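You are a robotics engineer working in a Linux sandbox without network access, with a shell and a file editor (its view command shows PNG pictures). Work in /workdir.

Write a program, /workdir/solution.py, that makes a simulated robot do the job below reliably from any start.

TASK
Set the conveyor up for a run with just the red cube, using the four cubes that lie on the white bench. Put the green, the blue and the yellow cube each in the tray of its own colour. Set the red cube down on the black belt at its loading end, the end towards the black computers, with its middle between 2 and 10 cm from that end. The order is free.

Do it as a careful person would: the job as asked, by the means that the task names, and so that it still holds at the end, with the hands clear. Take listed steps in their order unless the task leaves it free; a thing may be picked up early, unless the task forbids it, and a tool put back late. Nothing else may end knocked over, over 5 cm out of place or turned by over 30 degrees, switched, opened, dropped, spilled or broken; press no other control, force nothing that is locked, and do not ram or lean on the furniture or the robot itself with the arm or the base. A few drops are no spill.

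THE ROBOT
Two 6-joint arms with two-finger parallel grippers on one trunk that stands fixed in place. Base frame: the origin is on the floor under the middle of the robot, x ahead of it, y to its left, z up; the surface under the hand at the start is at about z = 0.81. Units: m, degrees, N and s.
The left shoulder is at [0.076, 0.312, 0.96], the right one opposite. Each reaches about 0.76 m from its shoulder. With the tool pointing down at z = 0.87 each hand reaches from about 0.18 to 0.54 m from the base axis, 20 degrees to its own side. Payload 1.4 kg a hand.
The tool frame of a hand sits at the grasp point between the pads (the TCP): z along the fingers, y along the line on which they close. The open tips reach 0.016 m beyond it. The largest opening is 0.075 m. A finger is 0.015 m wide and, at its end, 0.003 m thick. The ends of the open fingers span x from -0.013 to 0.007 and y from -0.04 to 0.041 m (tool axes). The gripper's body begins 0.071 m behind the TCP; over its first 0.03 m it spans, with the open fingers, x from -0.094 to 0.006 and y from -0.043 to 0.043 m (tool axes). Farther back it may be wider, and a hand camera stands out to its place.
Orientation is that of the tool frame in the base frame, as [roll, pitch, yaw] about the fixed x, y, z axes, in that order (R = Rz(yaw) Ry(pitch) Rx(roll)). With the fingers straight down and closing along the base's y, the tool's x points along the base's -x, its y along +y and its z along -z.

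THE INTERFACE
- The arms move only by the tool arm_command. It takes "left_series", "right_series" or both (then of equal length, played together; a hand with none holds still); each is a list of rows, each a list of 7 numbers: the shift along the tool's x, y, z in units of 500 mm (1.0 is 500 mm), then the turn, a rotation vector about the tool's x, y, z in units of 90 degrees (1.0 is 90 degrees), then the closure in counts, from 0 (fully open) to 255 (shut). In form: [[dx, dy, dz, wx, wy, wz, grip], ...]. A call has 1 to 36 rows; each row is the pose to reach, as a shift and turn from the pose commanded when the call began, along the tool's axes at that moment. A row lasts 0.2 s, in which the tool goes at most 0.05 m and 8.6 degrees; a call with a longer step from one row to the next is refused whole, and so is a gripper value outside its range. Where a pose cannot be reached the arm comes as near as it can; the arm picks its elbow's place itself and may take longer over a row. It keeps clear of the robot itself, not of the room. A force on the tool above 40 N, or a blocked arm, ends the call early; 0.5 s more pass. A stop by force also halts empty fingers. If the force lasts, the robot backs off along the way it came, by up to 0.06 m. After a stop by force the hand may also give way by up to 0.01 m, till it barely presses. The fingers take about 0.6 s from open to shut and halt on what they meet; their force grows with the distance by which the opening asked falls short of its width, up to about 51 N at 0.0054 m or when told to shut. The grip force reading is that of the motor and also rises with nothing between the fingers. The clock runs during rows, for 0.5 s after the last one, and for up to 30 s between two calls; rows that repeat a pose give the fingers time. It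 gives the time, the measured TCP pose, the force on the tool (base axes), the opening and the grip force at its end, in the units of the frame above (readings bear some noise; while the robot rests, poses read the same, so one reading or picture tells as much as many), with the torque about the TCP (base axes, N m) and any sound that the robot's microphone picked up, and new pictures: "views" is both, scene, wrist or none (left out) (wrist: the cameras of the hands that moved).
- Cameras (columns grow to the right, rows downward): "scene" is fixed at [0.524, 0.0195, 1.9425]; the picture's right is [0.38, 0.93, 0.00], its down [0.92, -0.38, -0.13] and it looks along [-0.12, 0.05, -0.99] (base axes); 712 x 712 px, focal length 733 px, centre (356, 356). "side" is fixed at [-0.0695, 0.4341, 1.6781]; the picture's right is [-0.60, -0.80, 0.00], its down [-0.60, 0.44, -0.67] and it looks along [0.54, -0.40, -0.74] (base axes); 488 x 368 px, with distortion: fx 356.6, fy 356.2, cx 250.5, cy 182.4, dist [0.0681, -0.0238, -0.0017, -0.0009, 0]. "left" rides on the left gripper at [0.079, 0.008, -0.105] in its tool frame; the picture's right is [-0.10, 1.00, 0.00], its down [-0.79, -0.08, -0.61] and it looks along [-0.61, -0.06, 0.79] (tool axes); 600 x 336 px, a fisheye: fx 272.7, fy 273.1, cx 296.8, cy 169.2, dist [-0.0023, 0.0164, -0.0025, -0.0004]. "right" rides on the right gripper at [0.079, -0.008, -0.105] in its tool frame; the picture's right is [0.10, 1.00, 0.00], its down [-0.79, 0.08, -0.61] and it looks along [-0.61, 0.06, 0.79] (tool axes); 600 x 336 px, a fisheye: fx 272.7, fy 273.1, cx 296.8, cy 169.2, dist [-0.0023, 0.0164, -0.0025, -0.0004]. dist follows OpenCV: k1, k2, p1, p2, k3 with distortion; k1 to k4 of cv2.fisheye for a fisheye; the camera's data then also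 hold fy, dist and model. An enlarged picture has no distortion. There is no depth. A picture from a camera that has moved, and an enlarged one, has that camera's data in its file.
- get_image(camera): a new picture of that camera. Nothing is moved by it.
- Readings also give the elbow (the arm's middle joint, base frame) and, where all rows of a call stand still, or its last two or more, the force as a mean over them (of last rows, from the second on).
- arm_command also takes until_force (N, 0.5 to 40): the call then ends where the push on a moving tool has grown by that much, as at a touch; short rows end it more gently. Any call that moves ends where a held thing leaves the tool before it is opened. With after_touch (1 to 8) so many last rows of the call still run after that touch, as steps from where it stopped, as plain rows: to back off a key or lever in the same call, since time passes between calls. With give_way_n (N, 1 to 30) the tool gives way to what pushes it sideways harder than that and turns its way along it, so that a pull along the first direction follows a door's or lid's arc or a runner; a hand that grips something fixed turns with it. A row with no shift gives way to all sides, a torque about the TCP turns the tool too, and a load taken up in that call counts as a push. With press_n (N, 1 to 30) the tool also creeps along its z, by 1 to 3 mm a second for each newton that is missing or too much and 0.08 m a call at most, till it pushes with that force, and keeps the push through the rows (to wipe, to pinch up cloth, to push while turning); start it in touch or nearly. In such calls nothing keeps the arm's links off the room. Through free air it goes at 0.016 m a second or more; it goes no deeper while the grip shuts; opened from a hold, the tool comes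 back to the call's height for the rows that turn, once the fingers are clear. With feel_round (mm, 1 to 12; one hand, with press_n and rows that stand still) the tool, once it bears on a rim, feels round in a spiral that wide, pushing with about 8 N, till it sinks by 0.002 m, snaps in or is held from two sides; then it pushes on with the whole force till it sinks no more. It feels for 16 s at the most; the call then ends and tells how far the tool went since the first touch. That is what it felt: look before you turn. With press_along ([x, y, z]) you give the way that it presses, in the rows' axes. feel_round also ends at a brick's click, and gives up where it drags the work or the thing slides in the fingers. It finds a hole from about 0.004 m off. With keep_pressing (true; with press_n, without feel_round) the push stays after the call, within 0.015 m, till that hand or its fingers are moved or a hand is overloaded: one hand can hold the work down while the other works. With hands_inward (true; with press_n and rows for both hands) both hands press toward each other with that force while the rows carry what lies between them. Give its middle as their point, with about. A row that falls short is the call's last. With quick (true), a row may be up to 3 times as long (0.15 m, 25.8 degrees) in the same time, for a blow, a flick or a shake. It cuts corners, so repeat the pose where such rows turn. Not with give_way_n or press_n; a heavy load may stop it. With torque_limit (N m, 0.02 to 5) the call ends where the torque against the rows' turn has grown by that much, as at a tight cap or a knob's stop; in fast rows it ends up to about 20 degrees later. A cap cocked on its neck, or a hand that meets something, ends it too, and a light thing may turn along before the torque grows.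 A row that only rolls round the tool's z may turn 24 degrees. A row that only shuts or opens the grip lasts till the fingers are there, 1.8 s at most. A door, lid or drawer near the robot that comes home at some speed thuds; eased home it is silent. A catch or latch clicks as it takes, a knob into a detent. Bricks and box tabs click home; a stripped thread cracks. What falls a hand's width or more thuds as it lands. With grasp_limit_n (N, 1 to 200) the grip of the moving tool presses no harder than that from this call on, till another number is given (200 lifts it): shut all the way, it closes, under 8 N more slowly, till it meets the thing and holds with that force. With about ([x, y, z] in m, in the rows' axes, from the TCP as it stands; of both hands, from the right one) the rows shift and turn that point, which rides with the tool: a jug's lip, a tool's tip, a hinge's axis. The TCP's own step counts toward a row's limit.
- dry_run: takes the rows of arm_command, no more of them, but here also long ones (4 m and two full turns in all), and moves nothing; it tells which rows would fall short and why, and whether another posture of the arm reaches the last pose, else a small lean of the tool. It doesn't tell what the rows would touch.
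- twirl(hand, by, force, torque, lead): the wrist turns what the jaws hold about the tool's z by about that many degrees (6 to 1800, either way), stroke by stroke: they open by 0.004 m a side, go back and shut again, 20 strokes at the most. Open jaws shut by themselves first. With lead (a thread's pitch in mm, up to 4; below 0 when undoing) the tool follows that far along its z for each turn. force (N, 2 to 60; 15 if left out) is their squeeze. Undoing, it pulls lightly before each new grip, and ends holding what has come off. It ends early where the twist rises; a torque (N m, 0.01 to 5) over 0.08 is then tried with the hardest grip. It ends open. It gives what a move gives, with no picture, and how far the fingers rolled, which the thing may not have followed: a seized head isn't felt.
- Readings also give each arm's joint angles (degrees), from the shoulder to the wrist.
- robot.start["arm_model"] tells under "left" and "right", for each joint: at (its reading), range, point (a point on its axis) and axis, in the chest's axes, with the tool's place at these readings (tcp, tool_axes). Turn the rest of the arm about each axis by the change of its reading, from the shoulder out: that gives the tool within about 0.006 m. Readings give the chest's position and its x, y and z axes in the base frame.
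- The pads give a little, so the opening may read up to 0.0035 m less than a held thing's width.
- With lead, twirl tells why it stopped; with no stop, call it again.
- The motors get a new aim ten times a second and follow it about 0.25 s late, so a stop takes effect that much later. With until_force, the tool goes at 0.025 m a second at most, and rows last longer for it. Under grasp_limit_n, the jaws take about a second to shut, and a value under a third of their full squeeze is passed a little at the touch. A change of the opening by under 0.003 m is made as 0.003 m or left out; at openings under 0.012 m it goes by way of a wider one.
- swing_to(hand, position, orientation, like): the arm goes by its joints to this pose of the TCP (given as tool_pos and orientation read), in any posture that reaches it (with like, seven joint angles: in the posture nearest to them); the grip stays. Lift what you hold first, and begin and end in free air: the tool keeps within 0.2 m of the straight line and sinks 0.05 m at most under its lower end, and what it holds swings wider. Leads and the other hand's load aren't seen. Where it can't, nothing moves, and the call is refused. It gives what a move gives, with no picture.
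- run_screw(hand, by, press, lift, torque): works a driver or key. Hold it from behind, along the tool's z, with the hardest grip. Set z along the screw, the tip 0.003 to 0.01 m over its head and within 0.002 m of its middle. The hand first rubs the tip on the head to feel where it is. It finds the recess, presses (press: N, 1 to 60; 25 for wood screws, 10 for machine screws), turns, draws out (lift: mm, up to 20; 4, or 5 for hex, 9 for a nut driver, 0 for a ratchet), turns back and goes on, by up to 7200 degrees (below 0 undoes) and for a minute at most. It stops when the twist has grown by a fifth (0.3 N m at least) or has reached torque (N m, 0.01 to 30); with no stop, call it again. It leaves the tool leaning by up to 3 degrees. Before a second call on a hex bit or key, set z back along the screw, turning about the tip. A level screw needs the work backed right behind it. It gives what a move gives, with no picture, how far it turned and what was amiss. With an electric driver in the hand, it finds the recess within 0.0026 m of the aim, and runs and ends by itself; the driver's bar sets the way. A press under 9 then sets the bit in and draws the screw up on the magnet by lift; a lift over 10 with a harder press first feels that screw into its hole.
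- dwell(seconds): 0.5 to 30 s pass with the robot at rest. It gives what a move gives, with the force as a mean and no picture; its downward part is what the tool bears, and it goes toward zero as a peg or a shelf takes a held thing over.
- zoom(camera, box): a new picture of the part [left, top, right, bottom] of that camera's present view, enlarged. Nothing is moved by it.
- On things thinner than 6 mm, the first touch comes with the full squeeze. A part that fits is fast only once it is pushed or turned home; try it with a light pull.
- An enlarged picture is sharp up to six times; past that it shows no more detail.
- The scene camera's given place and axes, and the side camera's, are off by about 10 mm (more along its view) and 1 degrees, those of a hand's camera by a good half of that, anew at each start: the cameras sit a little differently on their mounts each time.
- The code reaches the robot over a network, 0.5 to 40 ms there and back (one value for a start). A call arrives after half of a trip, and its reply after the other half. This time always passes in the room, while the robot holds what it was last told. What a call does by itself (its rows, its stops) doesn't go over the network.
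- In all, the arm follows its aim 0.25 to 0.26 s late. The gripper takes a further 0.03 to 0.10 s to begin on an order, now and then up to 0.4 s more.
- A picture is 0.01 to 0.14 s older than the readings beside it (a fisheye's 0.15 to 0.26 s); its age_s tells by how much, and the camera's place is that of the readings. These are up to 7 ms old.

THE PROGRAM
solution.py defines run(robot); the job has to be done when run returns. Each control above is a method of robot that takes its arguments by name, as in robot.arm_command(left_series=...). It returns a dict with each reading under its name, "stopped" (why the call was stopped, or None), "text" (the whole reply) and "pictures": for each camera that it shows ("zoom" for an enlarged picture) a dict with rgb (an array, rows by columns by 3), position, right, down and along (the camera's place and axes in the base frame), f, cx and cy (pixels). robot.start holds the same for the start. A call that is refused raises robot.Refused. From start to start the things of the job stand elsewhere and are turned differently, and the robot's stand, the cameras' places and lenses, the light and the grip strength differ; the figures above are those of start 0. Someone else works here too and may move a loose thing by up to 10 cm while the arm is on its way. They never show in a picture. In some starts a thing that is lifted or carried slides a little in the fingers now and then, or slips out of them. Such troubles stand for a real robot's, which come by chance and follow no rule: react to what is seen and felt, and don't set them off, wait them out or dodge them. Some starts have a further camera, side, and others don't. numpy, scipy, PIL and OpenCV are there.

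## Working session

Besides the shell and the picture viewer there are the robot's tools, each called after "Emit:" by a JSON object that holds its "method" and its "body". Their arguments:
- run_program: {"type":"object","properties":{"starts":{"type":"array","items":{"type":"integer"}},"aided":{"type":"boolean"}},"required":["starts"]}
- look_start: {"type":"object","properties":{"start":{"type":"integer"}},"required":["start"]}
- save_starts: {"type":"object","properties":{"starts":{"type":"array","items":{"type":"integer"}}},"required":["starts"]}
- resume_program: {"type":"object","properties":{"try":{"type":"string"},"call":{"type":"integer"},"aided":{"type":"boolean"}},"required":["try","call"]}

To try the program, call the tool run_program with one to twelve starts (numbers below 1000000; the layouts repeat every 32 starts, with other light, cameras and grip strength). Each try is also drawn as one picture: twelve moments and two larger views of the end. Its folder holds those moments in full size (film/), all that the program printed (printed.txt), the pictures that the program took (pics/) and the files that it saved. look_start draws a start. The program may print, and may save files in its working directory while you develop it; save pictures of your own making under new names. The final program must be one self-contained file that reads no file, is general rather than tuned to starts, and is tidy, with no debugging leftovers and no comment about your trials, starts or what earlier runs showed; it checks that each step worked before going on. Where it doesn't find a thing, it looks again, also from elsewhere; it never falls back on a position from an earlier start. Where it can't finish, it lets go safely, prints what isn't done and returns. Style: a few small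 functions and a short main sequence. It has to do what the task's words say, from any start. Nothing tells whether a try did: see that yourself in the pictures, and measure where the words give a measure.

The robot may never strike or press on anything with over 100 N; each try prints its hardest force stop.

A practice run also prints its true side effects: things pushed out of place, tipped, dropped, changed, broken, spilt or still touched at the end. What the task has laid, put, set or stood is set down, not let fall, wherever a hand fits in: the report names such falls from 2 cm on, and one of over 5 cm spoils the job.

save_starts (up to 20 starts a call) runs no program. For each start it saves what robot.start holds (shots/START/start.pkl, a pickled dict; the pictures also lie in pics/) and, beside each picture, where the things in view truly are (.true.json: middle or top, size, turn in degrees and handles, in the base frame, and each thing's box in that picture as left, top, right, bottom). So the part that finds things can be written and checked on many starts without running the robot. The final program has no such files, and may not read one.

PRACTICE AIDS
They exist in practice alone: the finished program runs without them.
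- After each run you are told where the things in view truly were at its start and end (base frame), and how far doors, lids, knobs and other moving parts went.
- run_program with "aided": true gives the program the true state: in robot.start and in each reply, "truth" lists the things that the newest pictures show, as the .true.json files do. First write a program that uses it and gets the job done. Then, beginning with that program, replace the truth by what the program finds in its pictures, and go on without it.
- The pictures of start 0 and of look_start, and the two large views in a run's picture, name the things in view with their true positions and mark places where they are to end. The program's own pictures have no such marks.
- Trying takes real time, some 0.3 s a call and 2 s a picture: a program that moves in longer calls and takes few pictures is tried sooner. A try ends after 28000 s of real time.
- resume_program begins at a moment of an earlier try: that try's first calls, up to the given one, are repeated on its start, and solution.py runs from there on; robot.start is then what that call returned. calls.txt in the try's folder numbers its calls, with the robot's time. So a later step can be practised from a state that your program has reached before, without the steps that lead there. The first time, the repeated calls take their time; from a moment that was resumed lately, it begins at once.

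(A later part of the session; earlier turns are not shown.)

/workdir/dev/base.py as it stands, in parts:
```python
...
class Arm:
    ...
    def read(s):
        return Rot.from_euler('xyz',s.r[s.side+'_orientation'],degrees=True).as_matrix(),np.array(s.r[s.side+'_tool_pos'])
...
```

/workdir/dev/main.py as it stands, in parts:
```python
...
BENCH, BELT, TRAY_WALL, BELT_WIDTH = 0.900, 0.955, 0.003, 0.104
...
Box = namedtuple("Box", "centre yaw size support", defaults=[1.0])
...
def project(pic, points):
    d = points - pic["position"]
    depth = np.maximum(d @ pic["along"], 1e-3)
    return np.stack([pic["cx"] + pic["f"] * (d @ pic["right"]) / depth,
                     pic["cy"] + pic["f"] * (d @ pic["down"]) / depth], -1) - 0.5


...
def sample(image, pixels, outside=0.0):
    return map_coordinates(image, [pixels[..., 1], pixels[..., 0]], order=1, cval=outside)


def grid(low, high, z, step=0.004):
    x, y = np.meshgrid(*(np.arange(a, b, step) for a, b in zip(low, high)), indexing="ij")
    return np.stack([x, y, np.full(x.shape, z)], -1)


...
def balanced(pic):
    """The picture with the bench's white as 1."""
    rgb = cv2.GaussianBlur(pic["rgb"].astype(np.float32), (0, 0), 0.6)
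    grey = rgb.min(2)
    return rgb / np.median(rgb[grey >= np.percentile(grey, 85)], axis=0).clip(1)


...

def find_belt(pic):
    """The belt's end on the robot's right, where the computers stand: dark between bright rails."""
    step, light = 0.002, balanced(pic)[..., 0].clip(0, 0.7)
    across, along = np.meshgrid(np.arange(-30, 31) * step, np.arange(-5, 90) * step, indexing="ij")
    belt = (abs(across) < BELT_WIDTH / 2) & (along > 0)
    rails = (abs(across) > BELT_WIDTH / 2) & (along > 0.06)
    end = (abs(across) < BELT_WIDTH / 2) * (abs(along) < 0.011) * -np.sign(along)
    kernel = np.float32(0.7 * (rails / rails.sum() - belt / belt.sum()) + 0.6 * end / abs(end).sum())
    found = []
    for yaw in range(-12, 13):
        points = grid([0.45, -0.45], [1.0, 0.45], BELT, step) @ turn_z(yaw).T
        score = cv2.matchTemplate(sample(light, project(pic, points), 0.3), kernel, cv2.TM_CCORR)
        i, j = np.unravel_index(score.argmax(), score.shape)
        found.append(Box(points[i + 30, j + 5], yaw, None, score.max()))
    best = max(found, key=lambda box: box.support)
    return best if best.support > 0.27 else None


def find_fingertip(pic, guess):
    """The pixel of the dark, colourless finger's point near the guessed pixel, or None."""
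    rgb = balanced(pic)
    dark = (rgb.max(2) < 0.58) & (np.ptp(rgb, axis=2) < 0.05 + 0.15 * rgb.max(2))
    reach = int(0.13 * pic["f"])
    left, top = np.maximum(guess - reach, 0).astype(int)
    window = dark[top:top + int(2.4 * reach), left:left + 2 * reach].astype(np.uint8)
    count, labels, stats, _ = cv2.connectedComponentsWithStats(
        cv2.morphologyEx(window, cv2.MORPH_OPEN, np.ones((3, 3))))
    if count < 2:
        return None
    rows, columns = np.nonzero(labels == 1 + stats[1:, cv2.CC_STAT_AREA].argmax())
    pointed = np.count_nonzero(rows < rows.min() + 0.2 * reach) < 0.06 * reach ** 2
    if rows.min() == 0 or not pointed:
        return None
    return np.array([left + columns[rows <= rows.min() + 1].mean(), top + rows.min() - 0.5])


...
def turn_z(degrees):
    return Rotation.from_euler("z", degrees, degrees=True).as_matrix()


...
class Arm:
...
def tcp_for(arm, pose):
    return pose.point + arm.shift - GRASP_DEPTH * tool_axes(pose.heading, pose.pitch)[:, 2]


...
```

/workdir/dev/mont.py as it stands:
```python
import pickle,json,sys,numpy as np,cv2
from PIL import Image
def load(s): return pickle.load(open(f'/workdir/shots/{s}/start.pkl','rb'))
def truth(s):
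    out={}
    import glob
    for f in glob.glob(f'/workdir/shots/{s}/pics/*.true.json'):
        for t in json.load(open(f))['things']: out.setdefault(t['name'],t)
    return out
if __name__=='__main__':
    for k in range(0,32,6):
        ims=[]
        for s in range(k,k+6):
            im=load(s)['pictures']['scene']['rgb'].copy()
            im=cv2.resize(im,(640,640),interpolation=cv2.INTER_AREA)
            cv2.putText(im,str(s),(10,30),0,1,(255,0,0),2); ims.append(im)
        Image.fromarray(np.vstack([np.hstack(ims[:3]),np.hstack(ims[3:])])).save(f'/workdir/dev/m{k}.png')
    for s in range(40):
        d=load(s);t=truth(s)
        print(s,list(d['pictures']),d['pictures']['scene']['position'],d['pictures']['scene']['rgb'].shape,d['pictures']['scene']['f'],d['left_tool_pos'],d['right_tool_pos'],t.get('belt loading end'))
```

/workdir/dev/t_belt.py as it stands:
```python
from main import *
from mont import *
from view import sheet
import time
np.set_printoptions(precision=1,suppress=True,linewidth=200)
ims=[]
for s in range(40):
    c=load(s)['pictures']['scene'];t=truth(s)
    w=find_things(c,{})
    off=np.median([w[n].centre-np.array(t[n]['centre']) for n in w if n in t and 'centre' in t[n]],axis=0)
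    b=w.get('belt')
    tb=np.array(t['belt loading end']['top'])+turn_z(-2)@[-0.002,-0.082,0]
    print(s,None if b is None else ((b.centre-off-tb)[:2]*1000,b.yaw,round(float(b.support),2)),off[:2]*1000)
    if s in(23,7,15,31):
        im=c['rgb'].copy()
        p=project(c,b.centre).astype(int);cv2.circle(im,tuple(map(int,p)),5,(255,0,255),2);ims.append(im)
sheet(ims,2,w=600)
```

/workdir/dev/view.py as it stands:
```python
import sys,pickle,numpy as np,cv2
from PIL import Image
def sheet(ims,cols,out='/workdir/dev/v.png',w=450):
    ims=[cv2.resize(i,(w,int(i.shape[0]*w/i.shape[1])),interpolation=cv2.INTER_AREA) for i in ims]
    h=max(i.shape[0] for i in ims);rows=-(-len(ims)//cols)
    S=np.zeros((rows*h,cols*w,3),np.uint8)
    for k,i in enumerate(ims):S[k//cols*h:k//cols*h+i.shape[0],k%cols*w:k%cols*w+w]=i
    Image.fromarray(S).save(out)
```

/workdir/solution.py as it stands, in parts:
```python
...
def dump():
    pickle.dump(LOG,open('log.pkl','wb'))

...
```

View /workdir/dev/v.png

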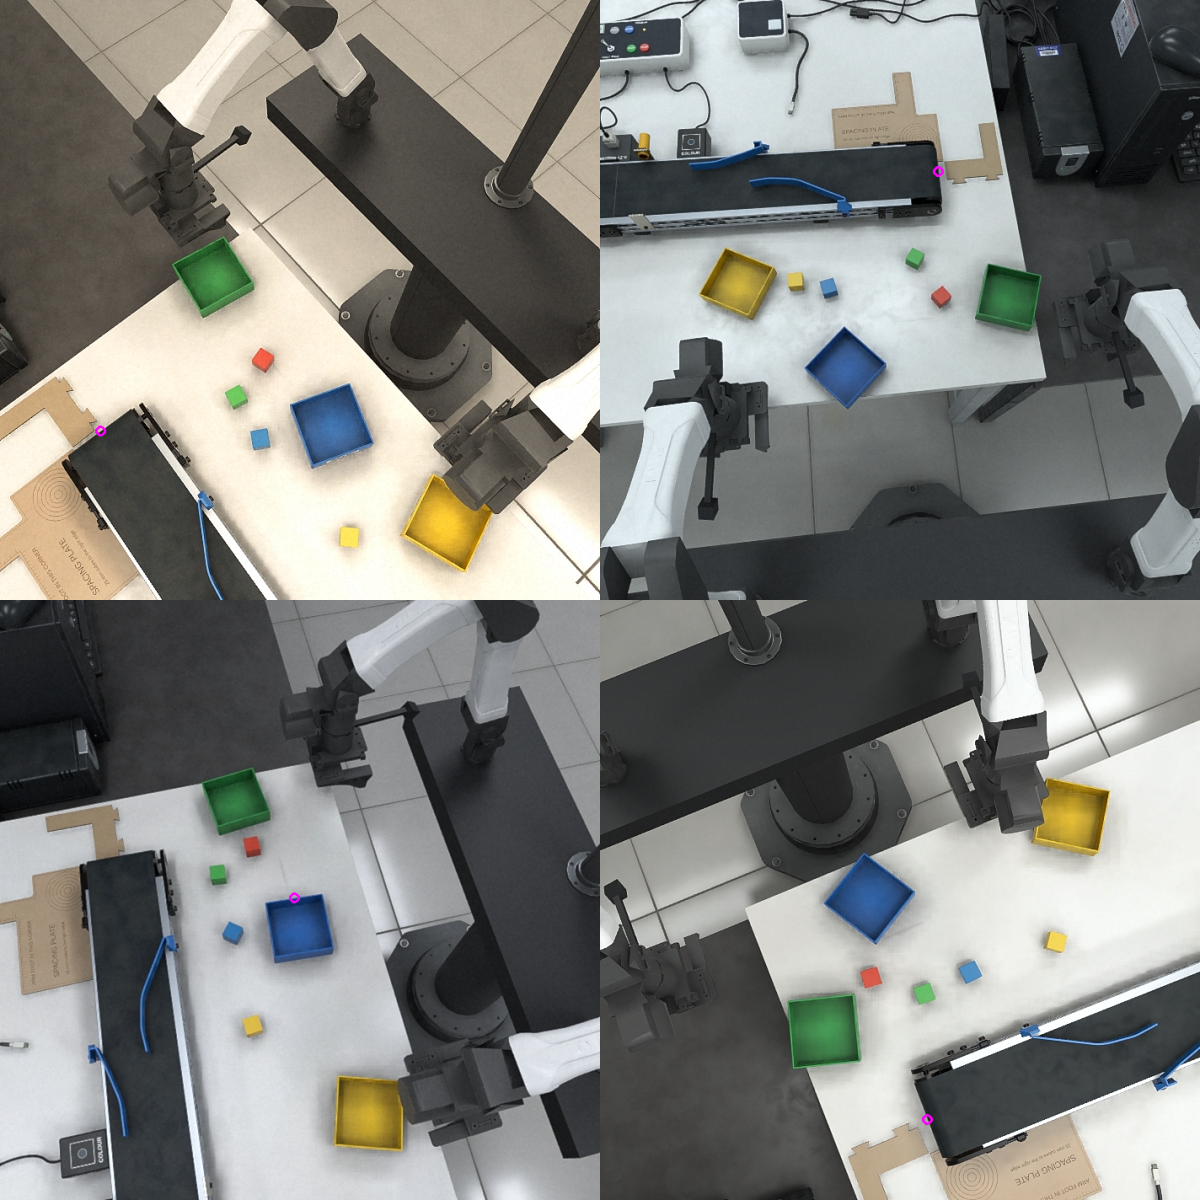

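```bash
cd /workdir/dev; python - <<'E'
s=open('main.py').read()
old=s[s.index("def find_belt(pic):"):s.index("def find_fingertip")]
new='''def find_belt(pic):
    """The belt's end on the robot's right, where the computers stand: dark between bright rails."""
    step, light = 0.002, balanced(pic).mean(2).clip(0, 0.7)
    across, along = np.meshgrid(np.arange(-30, 31) * step, np.arange(-5, 90) * step, indexing="ij")
    belt = (abs(across) < BELT_WIDTH / 2) & (along > 0)
    rails = (abs(across) > BELT_WIDTH / 2) & (along > 0.06)
    end = (abs(across) < BELT_WIDTH / 2) * (abs(along) < 0.011) * -np.sign(along)
    kernels = np.float32([rails / rails.sum() - belt / belt.sum(), 2 * end / abs(end).sum()])
    found = []
    for yaw in range(-12, 13):
        points = grid([0.45, -0.45], [1.0, 0.45], BELT, step) @ turn_z(yaw).T
        view = sample(light, project(pic, points), 0.3)
        body, edge = (cv2.matchTemplate(view, k, cv2.TM_CCORR).clip(0) for k in kernels)
        score = np.sqrt(body * edge) * (cv2.matchTemplate(view, np.float32(belt / belt.sum()), cv2.TM_CCORR) < 0.35)
        i, j = np.unravel_index(score.argmax(), score.shape)
        found.append(Box(points[i + 30, j + 5], yaw, None, score.max()))
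    best = max(found, key=lambda box: box.support)
    return best if best.support > 0.27 else None


'''
open('main.py','w').write(s.replace(old,new))
E
python t_belt.py | awk '{printf "%s | ", $0; if (NR%2==0) print ""}'
```

```text
0 (array([-0.7,  4.3]), -1, 0.44) [ 6.3 -5.8] | 1 (array([-1.3, -1.6]), -2, 0.44) [ -8.  -11.5] | 
2 (array([ 0.7, -6.2]), -2, 0.4) [ 9.6 -7.5] | 3 (array([0.1, 0.3]), -2, 0.43) [-17.1  13. ] | 
4 (array([1.4, 4. ]), -2, 0.37) [ 28.7 -18.4] | 5 (array([-1.2, -9.4]), -3, 0.37) [-1.6 21. ] | 
6 (array([ 0.6, -6.1]), -2, 0.38) [-20.9  -8.5] | 7 (array([-2.3,  2.9]), -3, 0.4) [  1.7 -11.3] | 
8 (array([-0.5, -5.8]), -2, 0.38) [ 14.2 -18. ] | 9 (array([-3.3, -6. ]), -3, 0.41) [ 1.6 -9.8] | 
10 (array([-2.1,  0. ]), -3, 0.41) [-22.3  -1.2] | 11 (array([ 5.6, -5. ]), -3, 0.39) [ 6.5 -4.2] | 
12 (array([-0.5, -3.6]), -2, 0.42) [ 48.4 -23.7] | 13 (array([1.2, 1.8]), -2, 0.42) [-16.2  -2.7] | 
14 (array([0.5, 4.4]), -2, 0.4) [-2.9 10.3] | 15 (array([-1.4, -4.1]), -3, 0.39) [ 7.5 11.4] | 
16 (array([-0.2, -2.2]), -1, 0.4) [ 7.2 19.9] | 17 (array([-3.9, -2.3]), -3, 0.39) [ 9.1 15.5] | 
18 (array([0.8, 3.9]), -1, 0.42) [14.9 -0.4] | 19 (array([0.6, 3. ]), -2, 0.38) [14.3 -8.9] | 
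20 (array([-1.5,  4.5]), -2, 0.4) [10.3 -0.1] | 21 (array([-3.7, -1. ]), -3, 0.42) [18.  -0.1] | 
22 (array([-7.6,  5.8]), -3, 0.41) [ 10.1 -18.4] | 23 (array([1.9, 5.1]), -2, 0.37) [27.2 -5.5] | 
24 (array([ 3. , -1.2]), -2, 0.39) [17.5 -6.9] | 25 (array([1.6, 3.2]), -2, 0.4) [ -7.6 -20.3] | 
26 (array([-2.2,  0.3]), -3, 0.39) [ 8.3 -9.2] | 27 (array([-2. , -6.5]), -3, 0.41) [ 29.3 -17.5] | 
28 (array([-1.5, -9.7]), -3, 0.35) [  3.  -34.9] | 29 (array([-0.7,  0.4]), -2, 0.4) [-8.7  0.6] | 
30 (array([-2.1, -2.4]), -3, 0.45) [-1.9 -7.9] | 31 (array([-3.1, -4.1]), -3, 0.43) [10.1 15.4] | 
32 (array([-1.1,  1.3]), -3, 0.4) [-3.9 25.2] | 33 (array([-0.7,  0.9]), -3, 0.42) [-2.5  4.7] | 
34 (array([-3.4, -0.4]), -2, 0.43) [20.7 16.4] | 35 (array([ 2.5, -1.8]), -2, 0.43) [2.1 2.3] | 
36 (array([-0.7, -3.2]), -2, 0.41) [ 4.9 -6.3] | 37 (array([-6.1, -3.9]), -4, 0.39) [-6.5 -7.1] | 
38 (array([0.4, 1.1]), -2, 0.45) [ 3.8 -4.5] | 39 (array([ 1.3, -1.8]), -1, 0.41) [ -4.  -10.4] | 
```

```bash
cd /workdir/dev; cat > wrap.py <<'E'


# ---- development wrapper
import pickle as _pickle, time as _time, traceback as _tb, sys as _sys
_LOG = []
_F = None


def dbg(*a):
    global _F
    if _F is None:
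        _F = open("dbg.txt", "w")
    with np.printoptions(precision=4, suppress=True, linewidth=200):
        print(*a, file=_F, flush=True)


class _Proxy:
    def __init__(s, robot):
        s._r = robot
        s.start = robot.start
        s.Refused = robot.Refused
        s.n = 0

    def __getattr__(s, name):
        f = getattr(s._r, name)

        def call(**kw):
            r = f(**kw)
            s.n += 1
            fr = _sys._getframe(1)
            st = []
            while fr and fr.f_code.co_name != "run":
                st.append(fr.f_code.co_name); fr = fr.f_back
            where = "/".join(x for x in reversed(st) if x not in ("play", "move", "go", "_real_run", "carry_out"))
            _LOG.append((s.n, name, where, kw, r))
            side = "left" if "left_series" in kw else "right" if "right_series" in kw else None
            if side:
                snd = [l for l in r["text"].splitlines() if "sound" in l or "heard" in l]
                dbg(s.n, r["time_s"], side[0], where, len(kw[side + "_series"]), r[side + "_tool_pos"], r[side + "_orientation"], "F", r[side + "_wrist_force"], "w", r[side + "_width"], r["stopped"] or "", *snd)
            else:
                dbg(s.n, name, where, kw)
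            return r
        return call


def _trace(name, fmt):
    f = globals()[name]

    def g(*a, **k):
        t = _time.process_time()
        r = f(*a, **k)
        with np.printoptions(precision=4, suppress=True, linewidth=200):
            dbg("   >", name, f"{_time.process_time()-t:.1f}s", fmt(r, *a))
        return r
    globals()[name] = g


def _b(b):
    return None if b is None else f"{np.round(b.centre, 4)} {b.yaw:.0f} s{b.support:.2f}"


_trace("find_things", lambda r, *a: "; ".join(f"{n} {_b(b)}" for n, b in r.items() if n not in ("conveyor", "guides")))
_trace("plan", lambda r, *a: r)
_trace("fingertip_error", lambda r, *a: r)
_trace("calibrate", lambda r, arm, *a: (r, arm.shift, arm.mount))
_trace("touch_down", lambda r, arm, pose, *a: (r, pose, "off", arm.tcp - tcp_for(arm, pose)))
_loc = Arm.locate


def _locate(s, pic, name, world, radius):
    r = _loc(s, pic, name, world, radius)
    dbg("   > locate", name, _b(r), None if r is None else r.centre - world[name].centre)
    return r


Arm.locate = _locate
_real_run = run
_print = print


def print(*a, **k):
    _print(*a, **k)
    if "file" not in k:
        dbg("!!!", *a)


def run(robot):
    try:
        _real_run(_Proxy(robot))
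    except Exception:
        _tb.print_exc(file=_sys.stdout)
    _pickle.dump(_LOG, open("log.pkl", "wb"))
E
cat > mk.sh <<'E'
cat /workdir/dev/main.py /workdir/dev/wrap.py > /workdir/solution.py
E
sh mk.sh
```

```text
(no output)
```

Emit:
{"method": "run_program", "body": {"starts": [0,3]}}

```text
start 0: the program ran to its end; ended at 302 s after 208 calls; force stops 1, the hardest at 40 N; side effects: none; picture: runs/005_start0/film.png
truly, at the start (base frame, m): yellow cube middle [0.518, 0.279, 0.912], turned 148.0 degrees; yellow tray middle [0.401, 0.216, 0.916], turned 18.0 degrees; blue cube middle [0.522, 0.2, 0.912], turned 108.0 degrees; blue tray middle [0.436, 0.078, 0.916], turned -95.0 degrees; green cube middle [0.492, -0.006, 0.912], turned -69.0 degrees; green tray middle [0.541, -0.105, 0.916], turned 6.0 degrees; red cube middle [0.437, -0.027, 0.912], turned -152.0 degrees; belt loading end top [0.704, 0.003, 0.955], turned -92.0 degrees; stabiliser button middle [0.739, -0.353, 0.879], slid to -0.0 (shut 0.0, open 0.002); corner jig middle [0.764, -0.155, 0.901], turned -90.0 degrees; near computer button middle [0.708, -0.492, 1.048], slid to -0.0 (shut 0.0, open 0.002)
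truly, at the end (base frame, m): yellow cube middle [0.398, 0.212, 0.915], turned -161.0 degrees; yellow tray middle [0.401, 0.216, 0.916], turned 18.0 degrees; blue cube middle [0.434, 0.068, 0.915], turned 85.0 degrees; blue tray middle [0.435, 0.071, 0.916], turned -95.0 degrees; green cube middle [0.527, -0.109, 0.912], turned -173.0 degrees; green tray middle [0.465, -0.144, 0.916], turned 7.0 degrees; red cube middle [0.692, 0.001, 0.967], turned 150.0 degrees; belt loading end top [0.704, 0.003, 0.955], turned -91.0 degrees
truly, parts that move: stabiliser button slides from 0 (shut) to 2 (open) mm: -0 at the start, -0 to -0 on the way, -0 at the end; near computer button slides from 0 (shut) to 2 (open) mm: -0 at the start, -0 to -0 on the way, -0 at the end; pump button slides from 0 (shut) to 2 (open) mm: -0 at the start, -0 to -0 on the way, -0 at the end
the left arm was stopped: stopped in row 3 (left hand): the force on the tool passed its limit at 40 N (the readings are from after the stop); the commanded pose is now the measured one
the green cube is not where the map has it
the green cube is not where the map has it
the green cube is not where the map has it
the green cube is not where the map has it
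the green cube is not where the map has it

start 3: the program ran to its end; ended at 229 s after 185 calls; force stops 0; side effects: cube green on the floor; green tray was pushed out of place; cube green was dropped, not set down; picture: runs/005_start3/film.png
truly, at the start (base frame, m): yellow cube middle [0.595, 0.253, 0.912], turned 106.0 degrees; yellow tray middle [0.493, 0.253, 0.916], turned 23.0 degrees; blue cube middle [0.593, 0.047, 0.912], turned 58.0 degrees; blue tray middle [0.45, 0.078, 0.916], turned 9.0 degrees; green cube middle [0.597, -0.019, 0.912], turned -157.0 degrees; green tray middle [0.592, -0.162, 0.916], turned -74.0 degrees; red cube middle [0.515, -0.05, 0.912], turned -14.0 degrees; belt loading end top [0.754, 0.003, 0.955], turned -92.0 degrees; stabiliser button middle [0.789, -0.353, 0.879], slid to -0.0 (shut 0.0, open 0.002); corner jig middle [0.814, -0.155, 0.901], turned -90.0 degrees; near computer button middle [0.758, -0.492, 1.048], slid to -0.0 (shut 0.0, open 0.002)
truly, at the end (base frame, m): yellow cube middle [0.493, 0.244, 0.915], turned 110.0 degrees; yellow tray middle [0.496, 0.244, 0.916], turned 22.0 degrees; blue cube middle [0.451, 0.071, 0.915], turned 94.0 degrees; blue tray middle [0.451, 0.073, 0.916], turned 9.0 degrees; green cube middle [0.035, -0.251, 0.012], turned -52.0 degrees; green tray middle [0.592, -0.217, 0.916], turned -78.0 degrees; red cube middle [0.724, -0.015, 0.967], turned -68.0 degrees; belt loading end top [0.754, 0.003, 0.955], turned -91.0 degrees
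truly, parts that move: stabiliser button slides from 0 (shut) to 2 (open) mm: -0 at the start, -0 to -0 on the way, -0 at the end; near computer button slides from 0 (shut) to 2 (open) mm: -0 at the start, -0 to -0 on the way, -0 at the end
the green cube could not be set down there
```

```bash
cd /workdir/runs/005_start0; cut -c1-260 dbg.txt | head -150
```

```text
1 3.4 l park 14 [0.1999, 0.5492, 1.0293] [179.9, 19.4, -120.9] F [1.2, 1.0, 1.8] w 0.0749 
2 5.1 r park/rise 6 [0.3937, -0.3029, 0.9826] [-179.6, -1.5, -179.8] F [0.0, 0.5, -2.0] w 0.0749 
3 8.5 r park 14 [0.1984, -0.5471, 1.0288] [179.4, 19.6, 119.8] F [0.1, 1.3, -2.2] w 0.0749 
4 get_image scene_picture {'camera': 'scene'}
   > find_things 1.0s belt [ 0.7047 -0.0803  0.955 ] -1 s0.44; green tray [ 0.5479 -0.1068  0.916 ] 6 s1.00; blue tray [0.4422 0.0722 0.916 ] 86 s1.00; yellow tray [0.406  0.2085 0.916 ] 18 s0.99; red cube [ 0.4444 -0.0309  0.9125] 28 s1.00; yellow cube [0.520
5 13.9 l g/calibrate 19 [0.4245, 0.1837, 1.0108] [179.1, 16.8, 162.2] F [-4.7, 2.3, -2.5] w 0.0749 
6 14.9 l g/calibrate 2 [0.4204, 0.1766, 1.0103] [-179.8, 16.0, 161.3] F [-2.8, 0.2, -1.8] w 0.0749 
7 zoom g/calibrate/picture {'camera': 'left', 'box': [180, 30, 420, 230]}
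   > fingertip_error 0.2s [ 0.0015 -0.0025 -0.0058]
8 zoom g/calibrate/picture {'camera': 'left', 'box': [130, 0, 470, 336]}
   > locate green tray [ 0.5541 -0.1314  0.9208] 4 s0.69 [ 0.0062 -0.0246  0.0048]
   > locate blue tray [0.4389 0.0684 0.9198] 86 s0.96 [-0.0034 -0.0038  0.0038]
   > locate yellow tray [0.4018 0.2075 0.9153] 19 s0.70 [-0.0042 -0.001  -0.0007]
   > locate red cube [ 0.4412 -0.0383  0.9203] 29 s1.00 [-0.0032 -0.0074  0.0078]
   > locate yellow cube [0.5235 0.2726 0.9049] 59 s1.00 [ 0.0028  0.0006 -0.0076]
   > locate green cube [ 0.5378 -0.0732  0.8881] 13 s0.75 [ 0.0395 -0.0635 -0.0244]
   > locate blue cube [0.5321 0.1909 0.9051] 17 s0.90 [ 0.0066 -0.0034 -0.0074]
   > calibrate 0.7s (True, array([ 0.0028, -0.0038, -0.    ]), array([ 0.0015, -0.0025, -0.0058]))
9 19.9 l park 19 [0.2023, 0.5479, 1.0296] [179.4, 19.4, -121.0] F [-1.7, -2.7, -3.3] w 0.0749 
10 25.3 r g/calibrate 24 [0.3047, -0.0121, 1.0108] [-179.4, 16.3, -130.0] F [-3.0, -4.1, -2.3] w 0.0749 
11 zoom g/calibrate/picture {'camera': 'right', 'box': [180, 30, 420, 230]}
   > fingertip_error 0.2s None
12 26.9 r g/calibrate 4 [0.3678, -0.0156, 1.0108] [-179.7, 16.0, -137.1] F [-7.3, -4.9, -4.3] w 0.0749 
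13 zoom g/calibrate/picture {'camera': 'right', 'box': [180, 30, 420, 230]}
   > fingertip_error 0.2s [-0.0004 -0.0015 -0.0054]
14 zoom g/calibrate/picture {'camera': 'right', 'box': [130, 0, 470, 336]}
   > locate green tray None None
   > locate blue tray [0.4409 0.0604 0.9011] 83 s1.00 [-0.0013 -0.0118 -0.0149]
   > locate yellow tray None None
   > locate red cube [ 0.4375 -0.0462  0.9049] 26 s1.00 [-0.0069 -0.0153 -0.0076]
   > locate yellow cube None None
   > locate green cube [ 0.4981 -0.0256  0.8958] 19 s1.00 [-0.0001 -0.0159 -0.0167]
   > locate blue cube [0.542  0.1912 0.8774] 17 s1.00 [ 0.0164 -0.003  -0.0351]
   > calibrate 0.8s (True, array([-0.0007, -0.0136, -0.    ]), array([-0.0004, -0.0015, -0.0054]))
15 32.9 r park 24 [0.2005, -0.5465, 1.0261] [-179.6, 19.2, 120.4] F [0.4, 2.0, -1.9] w 0.0749 
16 get_image scene_picture {'camera': 'scene'}
   > find_things 1.0s belt [ 0.7047 -0.0803  0.955 ] -1 s0.44; green tray [ 0.5479 -0.1068  0.916 ] 6 s1.00; blue tray [0.4423 0.0722 0.916 ] 86 s1.00; yellow tray [0.406  0.2084 0.916 ] 18 s0.98; red cube [ 0.4445 -0.0309  0.9125] 28 s1.00; yellow cube [0.520
   > plan 0.7s Move(margin=np.float64(0.01866334476698359), colour='blue', side='left', pick=Pose(margin=np.float64(0.01911095250425727), heading=np.float64(18.288024347768932), pitch=np.int64(80), point=array([0.5256, 0.1942, 0.9125])), to_goal=True)
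17 39.1 l pick/go_over 20 [0.5025, 0.1875, 0.9956] [179.9, 15.4, -161.1] F [-7.0, 2.1, -3.1] w 0.0439 
18 40.1 l pick/go_over 2 [0.4981, 0.1808, 0.984] [179.5, 13.7, -162.0] F [5.0, -0.8, 2.7] w 0.0439 
19 41.0 l pick/go_over 2 [0.498, 0.1798, 0.9902] [179.8, 14.2, -161.9] F [-0.1, 0.7, -1.2] w 0.0439 
20 get_image pick/update_map/scene_picture {'camera': 'scene'}
   > find_things 0.6s belt [ 0.7047 -0.0803  0.955 ] -1 s0.44; green tray [ 0.5479 -0.1068  0.916 ] 6 s1.00; blue tray [0.4425 0.0723 0.916 ] 86 s1.00; red cube [ 0.4445 -0.0309  0.9125] 28 s0.99; green cube [ 0.4984 -0.0097  0.9125] 20 s1.00
21 zoom pick/picture {'camera': 'left', 'box': [190, 0, 410, 220]}
   > locate blue cube [0.5259 0.1938 0.911 ] 19 s1.00 [ 0.0003 -0.0004 -0.0015]
22 42.9 l pick/go_over 3 [0.5255, 0.1904, 0.9584] [-179.4, 13.2, -161.6] F [-2.1, 0.1, -1.0] w 0.0439 
23 43.8 l pick/go_over 2 [0.5247, 0.1916, 0.9538] [-179.9, 12.3, -161.6] F [-6.4, 0.4, -1.5] w 0.0439 
24 zoom pick/picture {'camera': 'left', 'box': [190, 0, 410, 220]}
   > locate blue cube [0.5265 0.1976 0.9112] 19 s1.00 [ 0.0009  0.0033 -0.0013]
25 44.8 l pick/go_over 2 [0.5241, 0.1981, 0.9406] [-179.9, 10.1, -161.4] F [1.7, -1.2, 1.8] w 0.0439 
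26 46.0 l pick/go_over 4 [0.5234, 0.1974, 0.9196] [179.4, 8.9, -161.8] F [-0.7, 0.4, 0.5] w 0.0439 stopped in row 3 (left hand): the force on the tool passed its limit at 40 N (the readings are from after the stop); the commanded pose is now the measured one
!!! the left arm was stopped: stopped in row 3 (left hand): the force on the tool passed its limit at 40 N (the readings are from after the stop); the commanded pose is now the measured one
27 47.3 l park/rise 4 [0.5239, 0.1979, 0.9847] [-180.0, 16.5, -161.9] F [1.8, -1.1, 0.6] w 0.0749 
28 52.1 l park 21 [0.1981, 0.5477, 1.031] [179.9, 20.5, -120.0] F [-1.8, -3.3, -3.3] w 0.0749 
29 get_image scene_picture {'camera': 'scene'}
   > find_things 0.9s belt [ 0.7047 -0.0803  0.955 ] -1 s0.44; green tray [ 0.5479 -0.1068  0.916 ] 6 s1.00; blue tray [0.4423 0.0722 0.916 ] 86 s1.00; yellow tray [0.406  0.2084 0.916 ] 18 s0.99; red cube [ 0.4444 -0.0309  0.9125] 28 s1.00; yellow cube [0.520
   > plan 0.7s Move(margin=np.float64(0.0187222068917114), colour='blue', side='left', pick=Pose(margin=np.float64(0.019383931222324582), heading=np.float64(18.000648110915893), pitch=np.int64(80), point=array([0.5255, 0.1942, 0.9125])), to_goal=True)
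30 58.3 l pick/go_over 20 [0.4989, 0.1921, 0.9962] [-179.4, 14.6, -161.2] F [-5.5, 3.4, -4.7] w 0.0439 
31 59.2 l pick/go_over 2 [0.4969, 0.1873, 0.9926] [-179.9, 13.6, -162.1] F [-1.1, 1.7, 0.6] w 0.0439 
32 get_image pick/update_map/scene_picture {'camera': 'scene'}
   > find_things 0.6s belt [ 0.7047 -0.0803  0.955 ] -1 s0.44; green tray [ 0.5479 -0.1068  0.916 ] 6 s1.00; blue tray [0.4425 0.0723 0.916 ] 86 s1.00; red cube [ 0.4444 -0.0309  0.9125] 28 s1.00; green cube [ 0.4984 -0.0096  0.9125] 20 s1.00
33 zoom pick/picture {'camera': 'left', 'box': [190, 0, 410, 220]}
   > locate blue cube [0.5261 0.1936 0.9105] 19 s1.00 [ 0.0006 -0.0006 -0.002 ]
34 61.0 l pick/go_over 3 [0.5229, 0.1883, 0.9491] [179.7, 11.8, -162.4] F [4.6, -1.0, 1.1] w 0.0439 
35 62.1 l pick/go_over 2 [0.5236, 0.1941, 0.9484] [179.9, 11.3, -162.1] F [-9.2, 1.6, -3.7] w 0.0439 
36 zoom pick/picture {'camera': 'left', 'box': [190, 0, 410, 220]}
   > locate blue cube [0.5262 0.1979 0.9112] 19 s1.00 [ 0.0007  0.0037 -0.0013]
37 63.1 l pick/go_over 2 [0.5257, 0.198, 0.943] [-179.9, 10.5, -161.8] F [2.5, -0.4, 2.0] w 0.0439 
38 64.5 l pick/go_over 4 [0.5228, 0.1983, 0.9193] [179.8, 9.3, -162.1] F [-4.3, 0.9, 0.0] w 0.0439 
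39 65.4 l pick/go_over 2 [0.5226, 0.1978, 0.9191] [179.8, 9.4, -162.2] F [-5.6, 0.7, 0.0] w 0.0439 
40 66.4 l pick/go_over 2 [0.5243, 0.1974, 0.9196] [-180.0, 9.9, -162.2] F [5.8, -0.8, 3.4] w 0.0439 
41 67.7 l pick/set_opening 3 [0.5267, 0.1946, 0.9194] [-179.0, 10.2, -162.1] F [-7.1, 1.4, -1.1] w 0.0242 
42 68.8 l pick/rise 3 [0.5274, 0.1966, 0.966] [179.5, 14.9, -162.0] F [-7.8, 2.3, -3.8] w 0.0242 
43 69.8 l place/rise 2 [0.5284, 0.1969, 0.9708] [179.9, 15.4, -161.9] F [-3.7, 1.3, -1.9] w 0.0242 
44 71.8 l place/go_over 7 [0.4419, 0.0768, 0.962] [179.6, 9.3, 175.3] F [2.2, -0.4, -0.2] w 0.024 
45 72.7 l place/go_over 2 [0.4419, 0.0766, 0.9676] [179.9, 9.7, 175.0] F [6.9, -2.6, 1.3] w 0.024 
46 get_image place/update_map/scene_picture {'camera': 'scene'}
   > find_things 0.5s belt [ 0.7047 -0.0803  0.955 ] -1 s0.44; green tray [ 0.5479 -0.1068  0.916 ] 6 s1.00; yellow tray [0.4062 0.2081 0.916 ] 19 s0.84; red cube [ 0.4445 -0.0309  0.9125] 29 s0.99; yellow cube [0.5207 0.272  0.9125] 59 s1.00; green cube [ 0.4
47 zoom place/picture {'camera': 'left', 'box': [130, 0, 470, 300]}
   > locate blue tray [0.436  0.0695 0.9178] 86 s0.89 [-0.0063 -0.0028  0.0018]
48 74.4 l place/go_over 2 [0.4339, 0.0696, 0.9648] [-180.0, 9.9, 174.5] F [6.2, -2.4, 2.1] w 0.024 
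49 75.7 l place/g/touch_down/go_over 4 [0.4347, 0.0691, 0.9383] [-180.0, 10.0, 174.8] F [5.7, -3.8, 0.2] w 0.024 
50 76.6 l place/g/touch_down/go_over 2 [0.4339, 0.0693, 0.9333] [-180.0, 10.1, 174.8] F [10.3, -6.8, 2.5] w 0.024 
51 77.6 l place/g/touch_down/go_over 2 [0.4345, 0.0697, 0.9281] [-179.8, 10.1, 175.1] F [4.4, -2.5, 1.2] w 0.024 
52 78.5 l place/g/touch_down/go_over 2 [0.4339, 0.0695, 0.9247] [-179.9, 10.1, 175.4] F [0.3, -0.1, -1.1] w 0.024 
53 79.5 l place/g/touch_down/go_over 2 [0.4349, 0.0691, 0.9229] [-179.7, 10.4, 175.1] F [3.2, -2.2, 1.5] w 0.024 
54 80.4 l place/g/touch_down/go_over 2 [0.4352, 0.069, 0.9222] [-179.7, 10.4, 175.1] F [5.3, -3.4, 3.7] w 0.024 
   > touch_down 0.0s (np.True_, Pose(margin=np.float64(0.017556775809058105), heading=np.int64(-5), pitch=np.int64(80), point=array([0.4423, 0.0722, 0.9155])), 'off', array([ 0.0007, -0.0006, -0.0004]))
55 82.6 l place/set_opening 3 [0.435, 0.0698, 0.9227] [-179.9, 10.3, 175.1] F [-0.5, -0.6, 1.5] w 0.0442 
56 83.7 l place/rise 3 [0.4345, 0.0697, 0.9659] [-179.7, 10.8, 175.1] F [-5.7, 2.9, -2.4] w 0.0442 
57 84.7 l park/rise 2 [0.4355, 0.0701, 0.9856] [180.0, 11.1, 175.0] F [3.4, -1.2, 2.0] w 0.0749 
58 89.8 l park 23 [0.1996, 0.5455, 1.0314] [179.2, 19.9, -120.2] F [-1.0, -2.3, -2.0] w 0.0749 
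59 get_image scene_picture {'camera': 'scene'}
   > find_things 0.9s belt [ 0.7047 -0.0803  0.955 ] -1 s0.44; green tray [ 0.5479 -0.1069  0.916 ] 6 s1.00; blue tray [0.4415 0.0652 0.916 ] 86 s1.00; yellow tray [0.406  0.2085 0.916 ] 18 s0.97; red cube [ 0.4444 -0.0309  0.9125] 28 s1.00; yellow cube [0.520
   > plan 0.5s Move(margin=np.float64(0.01868201661236111), colour='red', side='left', pick=Pose(margin=np.float64(0.01826088946182731), heading=np.float64(28.475962169901678), pitch=np.int64(42), point=array([ 0.4444, -0.0309,  0.9125])), to_goal=True)
60 97.2 l pick/go_over 27 [0.4072, -0.0486, 0.9866] [-178.7, 47.8, -150.6] F [0.5, 1.5, -0.2] w 0.0439 
61 get_image pick/update_map/scene_picture {'camera': 'scene'}
   > find_things 0.6s belt [ 0.7047 -0.0803  0.955 ] -1 s0.44; green tray [ 0.548  -0.1069  0.916 ] 6 s1.00; blue tray [0.4416 0.0652 0.916 ] 86 s1.00; yellow tray [0.406  0.2084 0.916 ] 18 s0.98; red cube [ 0.4444 -0.0309  0.9125] 28 s1.00; yellow cube [0.520
62 zoom pick/picture {'camera': 'left', 'box': [190, 0, 410, 220]}
   > locate red cube [ 0.4339 -0.0366  0.9125] 28 s1.00 [-0.0105 -0.0057  0.    ]
63 99.1 l pick/go_over 3 [0.4257, -0.0406, 0.9456] [178.1, 48.0, -153.1] F [-1.2, 0.6, -1.0] w 0.0439 
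64 100.0 l pick/go_over 2 [0.4283, -0.0393, 0.9493] [179.3, 48.2, -152.2] F [0.2, -0.7, -0.6] w 0.0439 
65 zoom pick/picture {'camera': 'left', 'box': [190, 0, 410, 220]}
   > locate red cube [ 0.4492 -0.025   0.9062] 42 s0.91 [ 0.0048  0.0059 -0.0063]
66 101.3 l pick/go_over 3 [0.4447, -0.0269, 0.9341] [179.9, 48.4, -151.2] F [3.6, -7.2, 0.2] w 0.0439 
67 102.6 l pick/go_over 4 [0.4444, -0.0275, 0.9198] [-179.3, 48.4, -151.0] F [4.7, -9.3, 4.6] w 0.0437 
68 103.6 l pick/go_over 2 [0.4447, -0.029, 0.9189] [-178.4, 48.3, -150.4] F [-2.1, 2.6, 1.5] w 0.0439 
69 104.5 l pick/go_over 2 [0.4447, -0.0291, 0.9185] [-178.6, 48.2, -150.5] F [-2.1, 1.5, 3.8] w 0.0439 
70 105.4 l pick/go_over 2 [0.4447, -0.0294, 0.9181] [-178.8, 48.4, -150.7] F [-1.8, -0.3, 5.4] w 0.0439 
71 106.4 l pick/go_over 2 [0.4447, -0.0293, 0.9177] [-178.9, 48.3, -150.8] F [-2.4, 0.8, 6.1] w 0.0439 
72 107.7 l pick/set_opening 3 [0.4477, -0.0342, 0.9173] [-176.8, 48.6, -149.1] F [-2.7, 1.2, 5.6] w 0.024 
73 108.9 l pick/rise 3 [0.444, -0.0288, 0.9403] [174.5, 46.9, -155.7] F [-4.7, 5.8, -0.7] w 0.024 
74 109.8 l pick/rise 2 [0.4453, -0.033, 0.9477] [177.2, 47.4, -153.6] F [3.0, -3.9, -0.6] w 0.024 
75 110.7 l pick/rise 2 [0.4484, -0.0336, 0.9614] [-179.8, 48.6, -151.4] F [3.6, -6.2, 0.6] w 0.024 
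76 114.0 l place/go_over 13 [0.6905, -0.0057, 1.0293] [-179.0, 68.7, 153.2] F [-11.2, 5.1, -3.8] w 0.024 
77 115.0 l place/go_over 2 [0.6931, -0.0054, 1.0254] [179.0, 68.5, 150.9] F [-11.4, 3.5, -1.4] w 0.024 
78 115.9 l place/go_over 2 [0.6934, -0.0048, 1.0027] [179.4, 66.4, 151.4] F [4.2, -2.9, 1.7] w 0.024 
79 116.8 l place/go_over 2 [0.6936, -0.0043, 1.0061] [179.9, 66.8, 151.8] F [11.9, -5.7, 1.5] w 0.024 
80 117.8 l place/go_over 2 [0.6923, -0.0037, 1.0098] [-179.9, 67.1, 152.2] F [-1.1, -0.2, -1.8] w 0.024 
81 get_image place/update_map/scene_picture {'camera': 'scene'}
   > find_things 0.5s belt [ 0.7047 -0.0803  0.955 ] -1 s0.44; green tray [ 0.5479 -0.1068  0.916 ] 6 s1.00; yellow cube [0.5207 0.272  0.9125] 59 s1.00; green cube [ 0.4985 -0.0095  0.9125] 20 s1.00
82 119.7 l place/g/touch_down/go_over 4 [0.6934, -0.0048, 0.9899] [-179.8, 66.5, 152.1] F [7.1, -3.4, 1.0] w 0.024 
83 120.6 l place/g/touch_down/go_over 2 [0.6933, -0.0048, 0.9893] [-179.8, 66.7, 152.1] F [7.8, -3.1, 1.5] w 0.024 
84 121.6 l place/g/touch_down/go_over 2 [0.6925, -0.0045, 0.9888] [-179.9, 66.4, 152.2] F [-5.4, 1.7, -1.5] w 0.024 
   > touch_down 0.0s (np.False_, Pose(margin=np.float64(0.019966525214496298), heading=np.int64(-28), pitch=np.int64(24), point=array([ 0.6949, -0.0141,  0.9705])), 'off', array([-0.0003,  0.0001,  0.0211]))
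85 122.6 l place/rise 2 [0.6921, -0.0047, 0.9991] [-179.9, 67.0, 152.1] F [-7.3, 3.7, -1.8] w 0.024 
86 123.6 l place/rise 2 [0.6926, -0.0039, 0.994] [-179.8, 66.3, 152.2] F [-0.7, 0.2, 1.1] w 0.024 
87 124.5 l place/go_over 2 [0.6921, -0.0041, 1.017] [179.8, 67.7, 152.1] F [-8.6, 3.5, -1.5] w 0.024 
88 get_image place/update_map/scene_picture {'camera': 'scene'}
   > find_things 0.5s belt [ 0.7047 -0.0803  0.955 ] -1 s0.44; green tray [ 0.5479 -0.1069  0.916 ] 6 s1.00; yellow cube [0.5207 0.272  0.9125] 58 s1.00; green cube [ 0.4985 -0.0095  0.9125] 21 s1.00
89 126.6 l place/g/touch_down/go_over 5 [0.6955, -0.0049, 0.9873] [180.0, 66.8, 152.2] F [6.6, -3.5, 3.7] w 0.024 
90 127.6 l place/g/touch_down/go_over 2 [0.6951, -0.006, 0.9873] [179.4, 67.0, 151.4] F [6.9, -4.0, 3.5] w 0.024 
91 128.5 l place/g/touch_down/go_over 2 [0.6951, -0.0058, 0.987] [179.6, 67.1, 151.6] F [3.2, -1.9, 3.2] w 0.024 
   > touch_down 0.0s (np.True_, Pose(margin=np.float64(0.019966525214496298), heading=np.int64(-28), pitch=np.int64(24), point=array([ 0.6949, -0.0141,  0.9705])), 'off', array([ 0.0023, -0.0012,  0.0193]))
92 130.7 l place/set_opening 3 [0.6961, -0.0065, 0.9899] [179.4, 67.8, 151.5] F [1.1, -0.1, -0.5] w 0.0439 
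93 132.1 l place/rise 4 [0.6899, -0.0026, 1.0105] [179.4, 71.6, 151.5] F [5.0, -3.3, -1.0] w 0.0439 
94 133.4 l place/rise 3 [0.6933, -0.0051, 1.0659] [179.2, 74.1, 151.3] F [2.1, -0.6, 0.3] w 0.0439 
95 134.4 l place/rise 2 [0.6955, -0.0066, 1.0557] [-179.8, 73.4, 152.3] F [3.3, -1.7, 2.7] w 0.0439 
96 141.1 l park 31 [0.2032, 0.5482, 1.0282] [179.6, 19.9, -120.4] F [-0.4, -3.7, -2.1] w 0.0749 
97 get_image scene_picture {'camera': 'scene'}
   > find_things 0.9s belt [ 0.7047 -0.0803  0.955 ] -1 s0.43; green tray [ 0.5479 -0.1068  0.916 ] 6 s1.00; blue tray [0.4416 0.0653 0.916 ] 86 s1.00; yellow tray [0.4061 0.2084 0.916 ] 18 s0.97; red cube [ 0.6953 -0.0004  0.9675] 60 s1.00; yellow cube [0.520
   > plan 0.2s Move(margin=np.float64(0.01849030075355187), colour='yellow', side='left', pick=Pose(margin=np.float64(0.01944967081367903), heading=np.float64(-31.000511125353214), pitch=np.int64(80), point=array([0.5207, 0.272 , 0.9125])), to_goal=True)
98 146.8 l pick/go_over 20 [0.4972, 0.2999, 0.9857] [179.7, 10.5, 149.5] F [-8.3, 0.7, -2.7] w 0.0439 
99 147.7 l pick/go_over 2 [0.4989, 0.2946, 0.9847] [-179.8, 10.5, 149.0] F [-4.2, 0.8, -1.4] w 0.0439 
100 get_image pick/update_map/scene_picture {'camera': 'scene'}
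   > find_things 0.6s belt [ 0.7047 -0.0803  0.955 ] -1 s0.43; green tray [ 0.5479 -0.1068  0.916 ] 6 s1.00; blue tray [0.4416 0.0653 0.916 ] 86 s1.00; yellow tray [0.4063 0.2083 0.916 ] 18 s0.96; red cube [ 0.6954 -0.0005  0.9675] 60 s1.00; green cube [ 0.498
101 zoom pick/picture {'camera': 'left', 'box': [190, 0, 410, 220]}
   > locate yellow cube [0.5215 0.2745 0.9122] 59 s1.00 [ 0.0009  0.0026 -0.0003]
102 149.6 l pick/go_over 3 [0.5181, 0.2732, 0.9546] [-179.5, 10.0, 148.6] F [-5.2, 0.8, -2.3] w 0.0439 
103 zoom pick/picture {'camera': 'left', 'box': [190, 0, 410, 220]}
```

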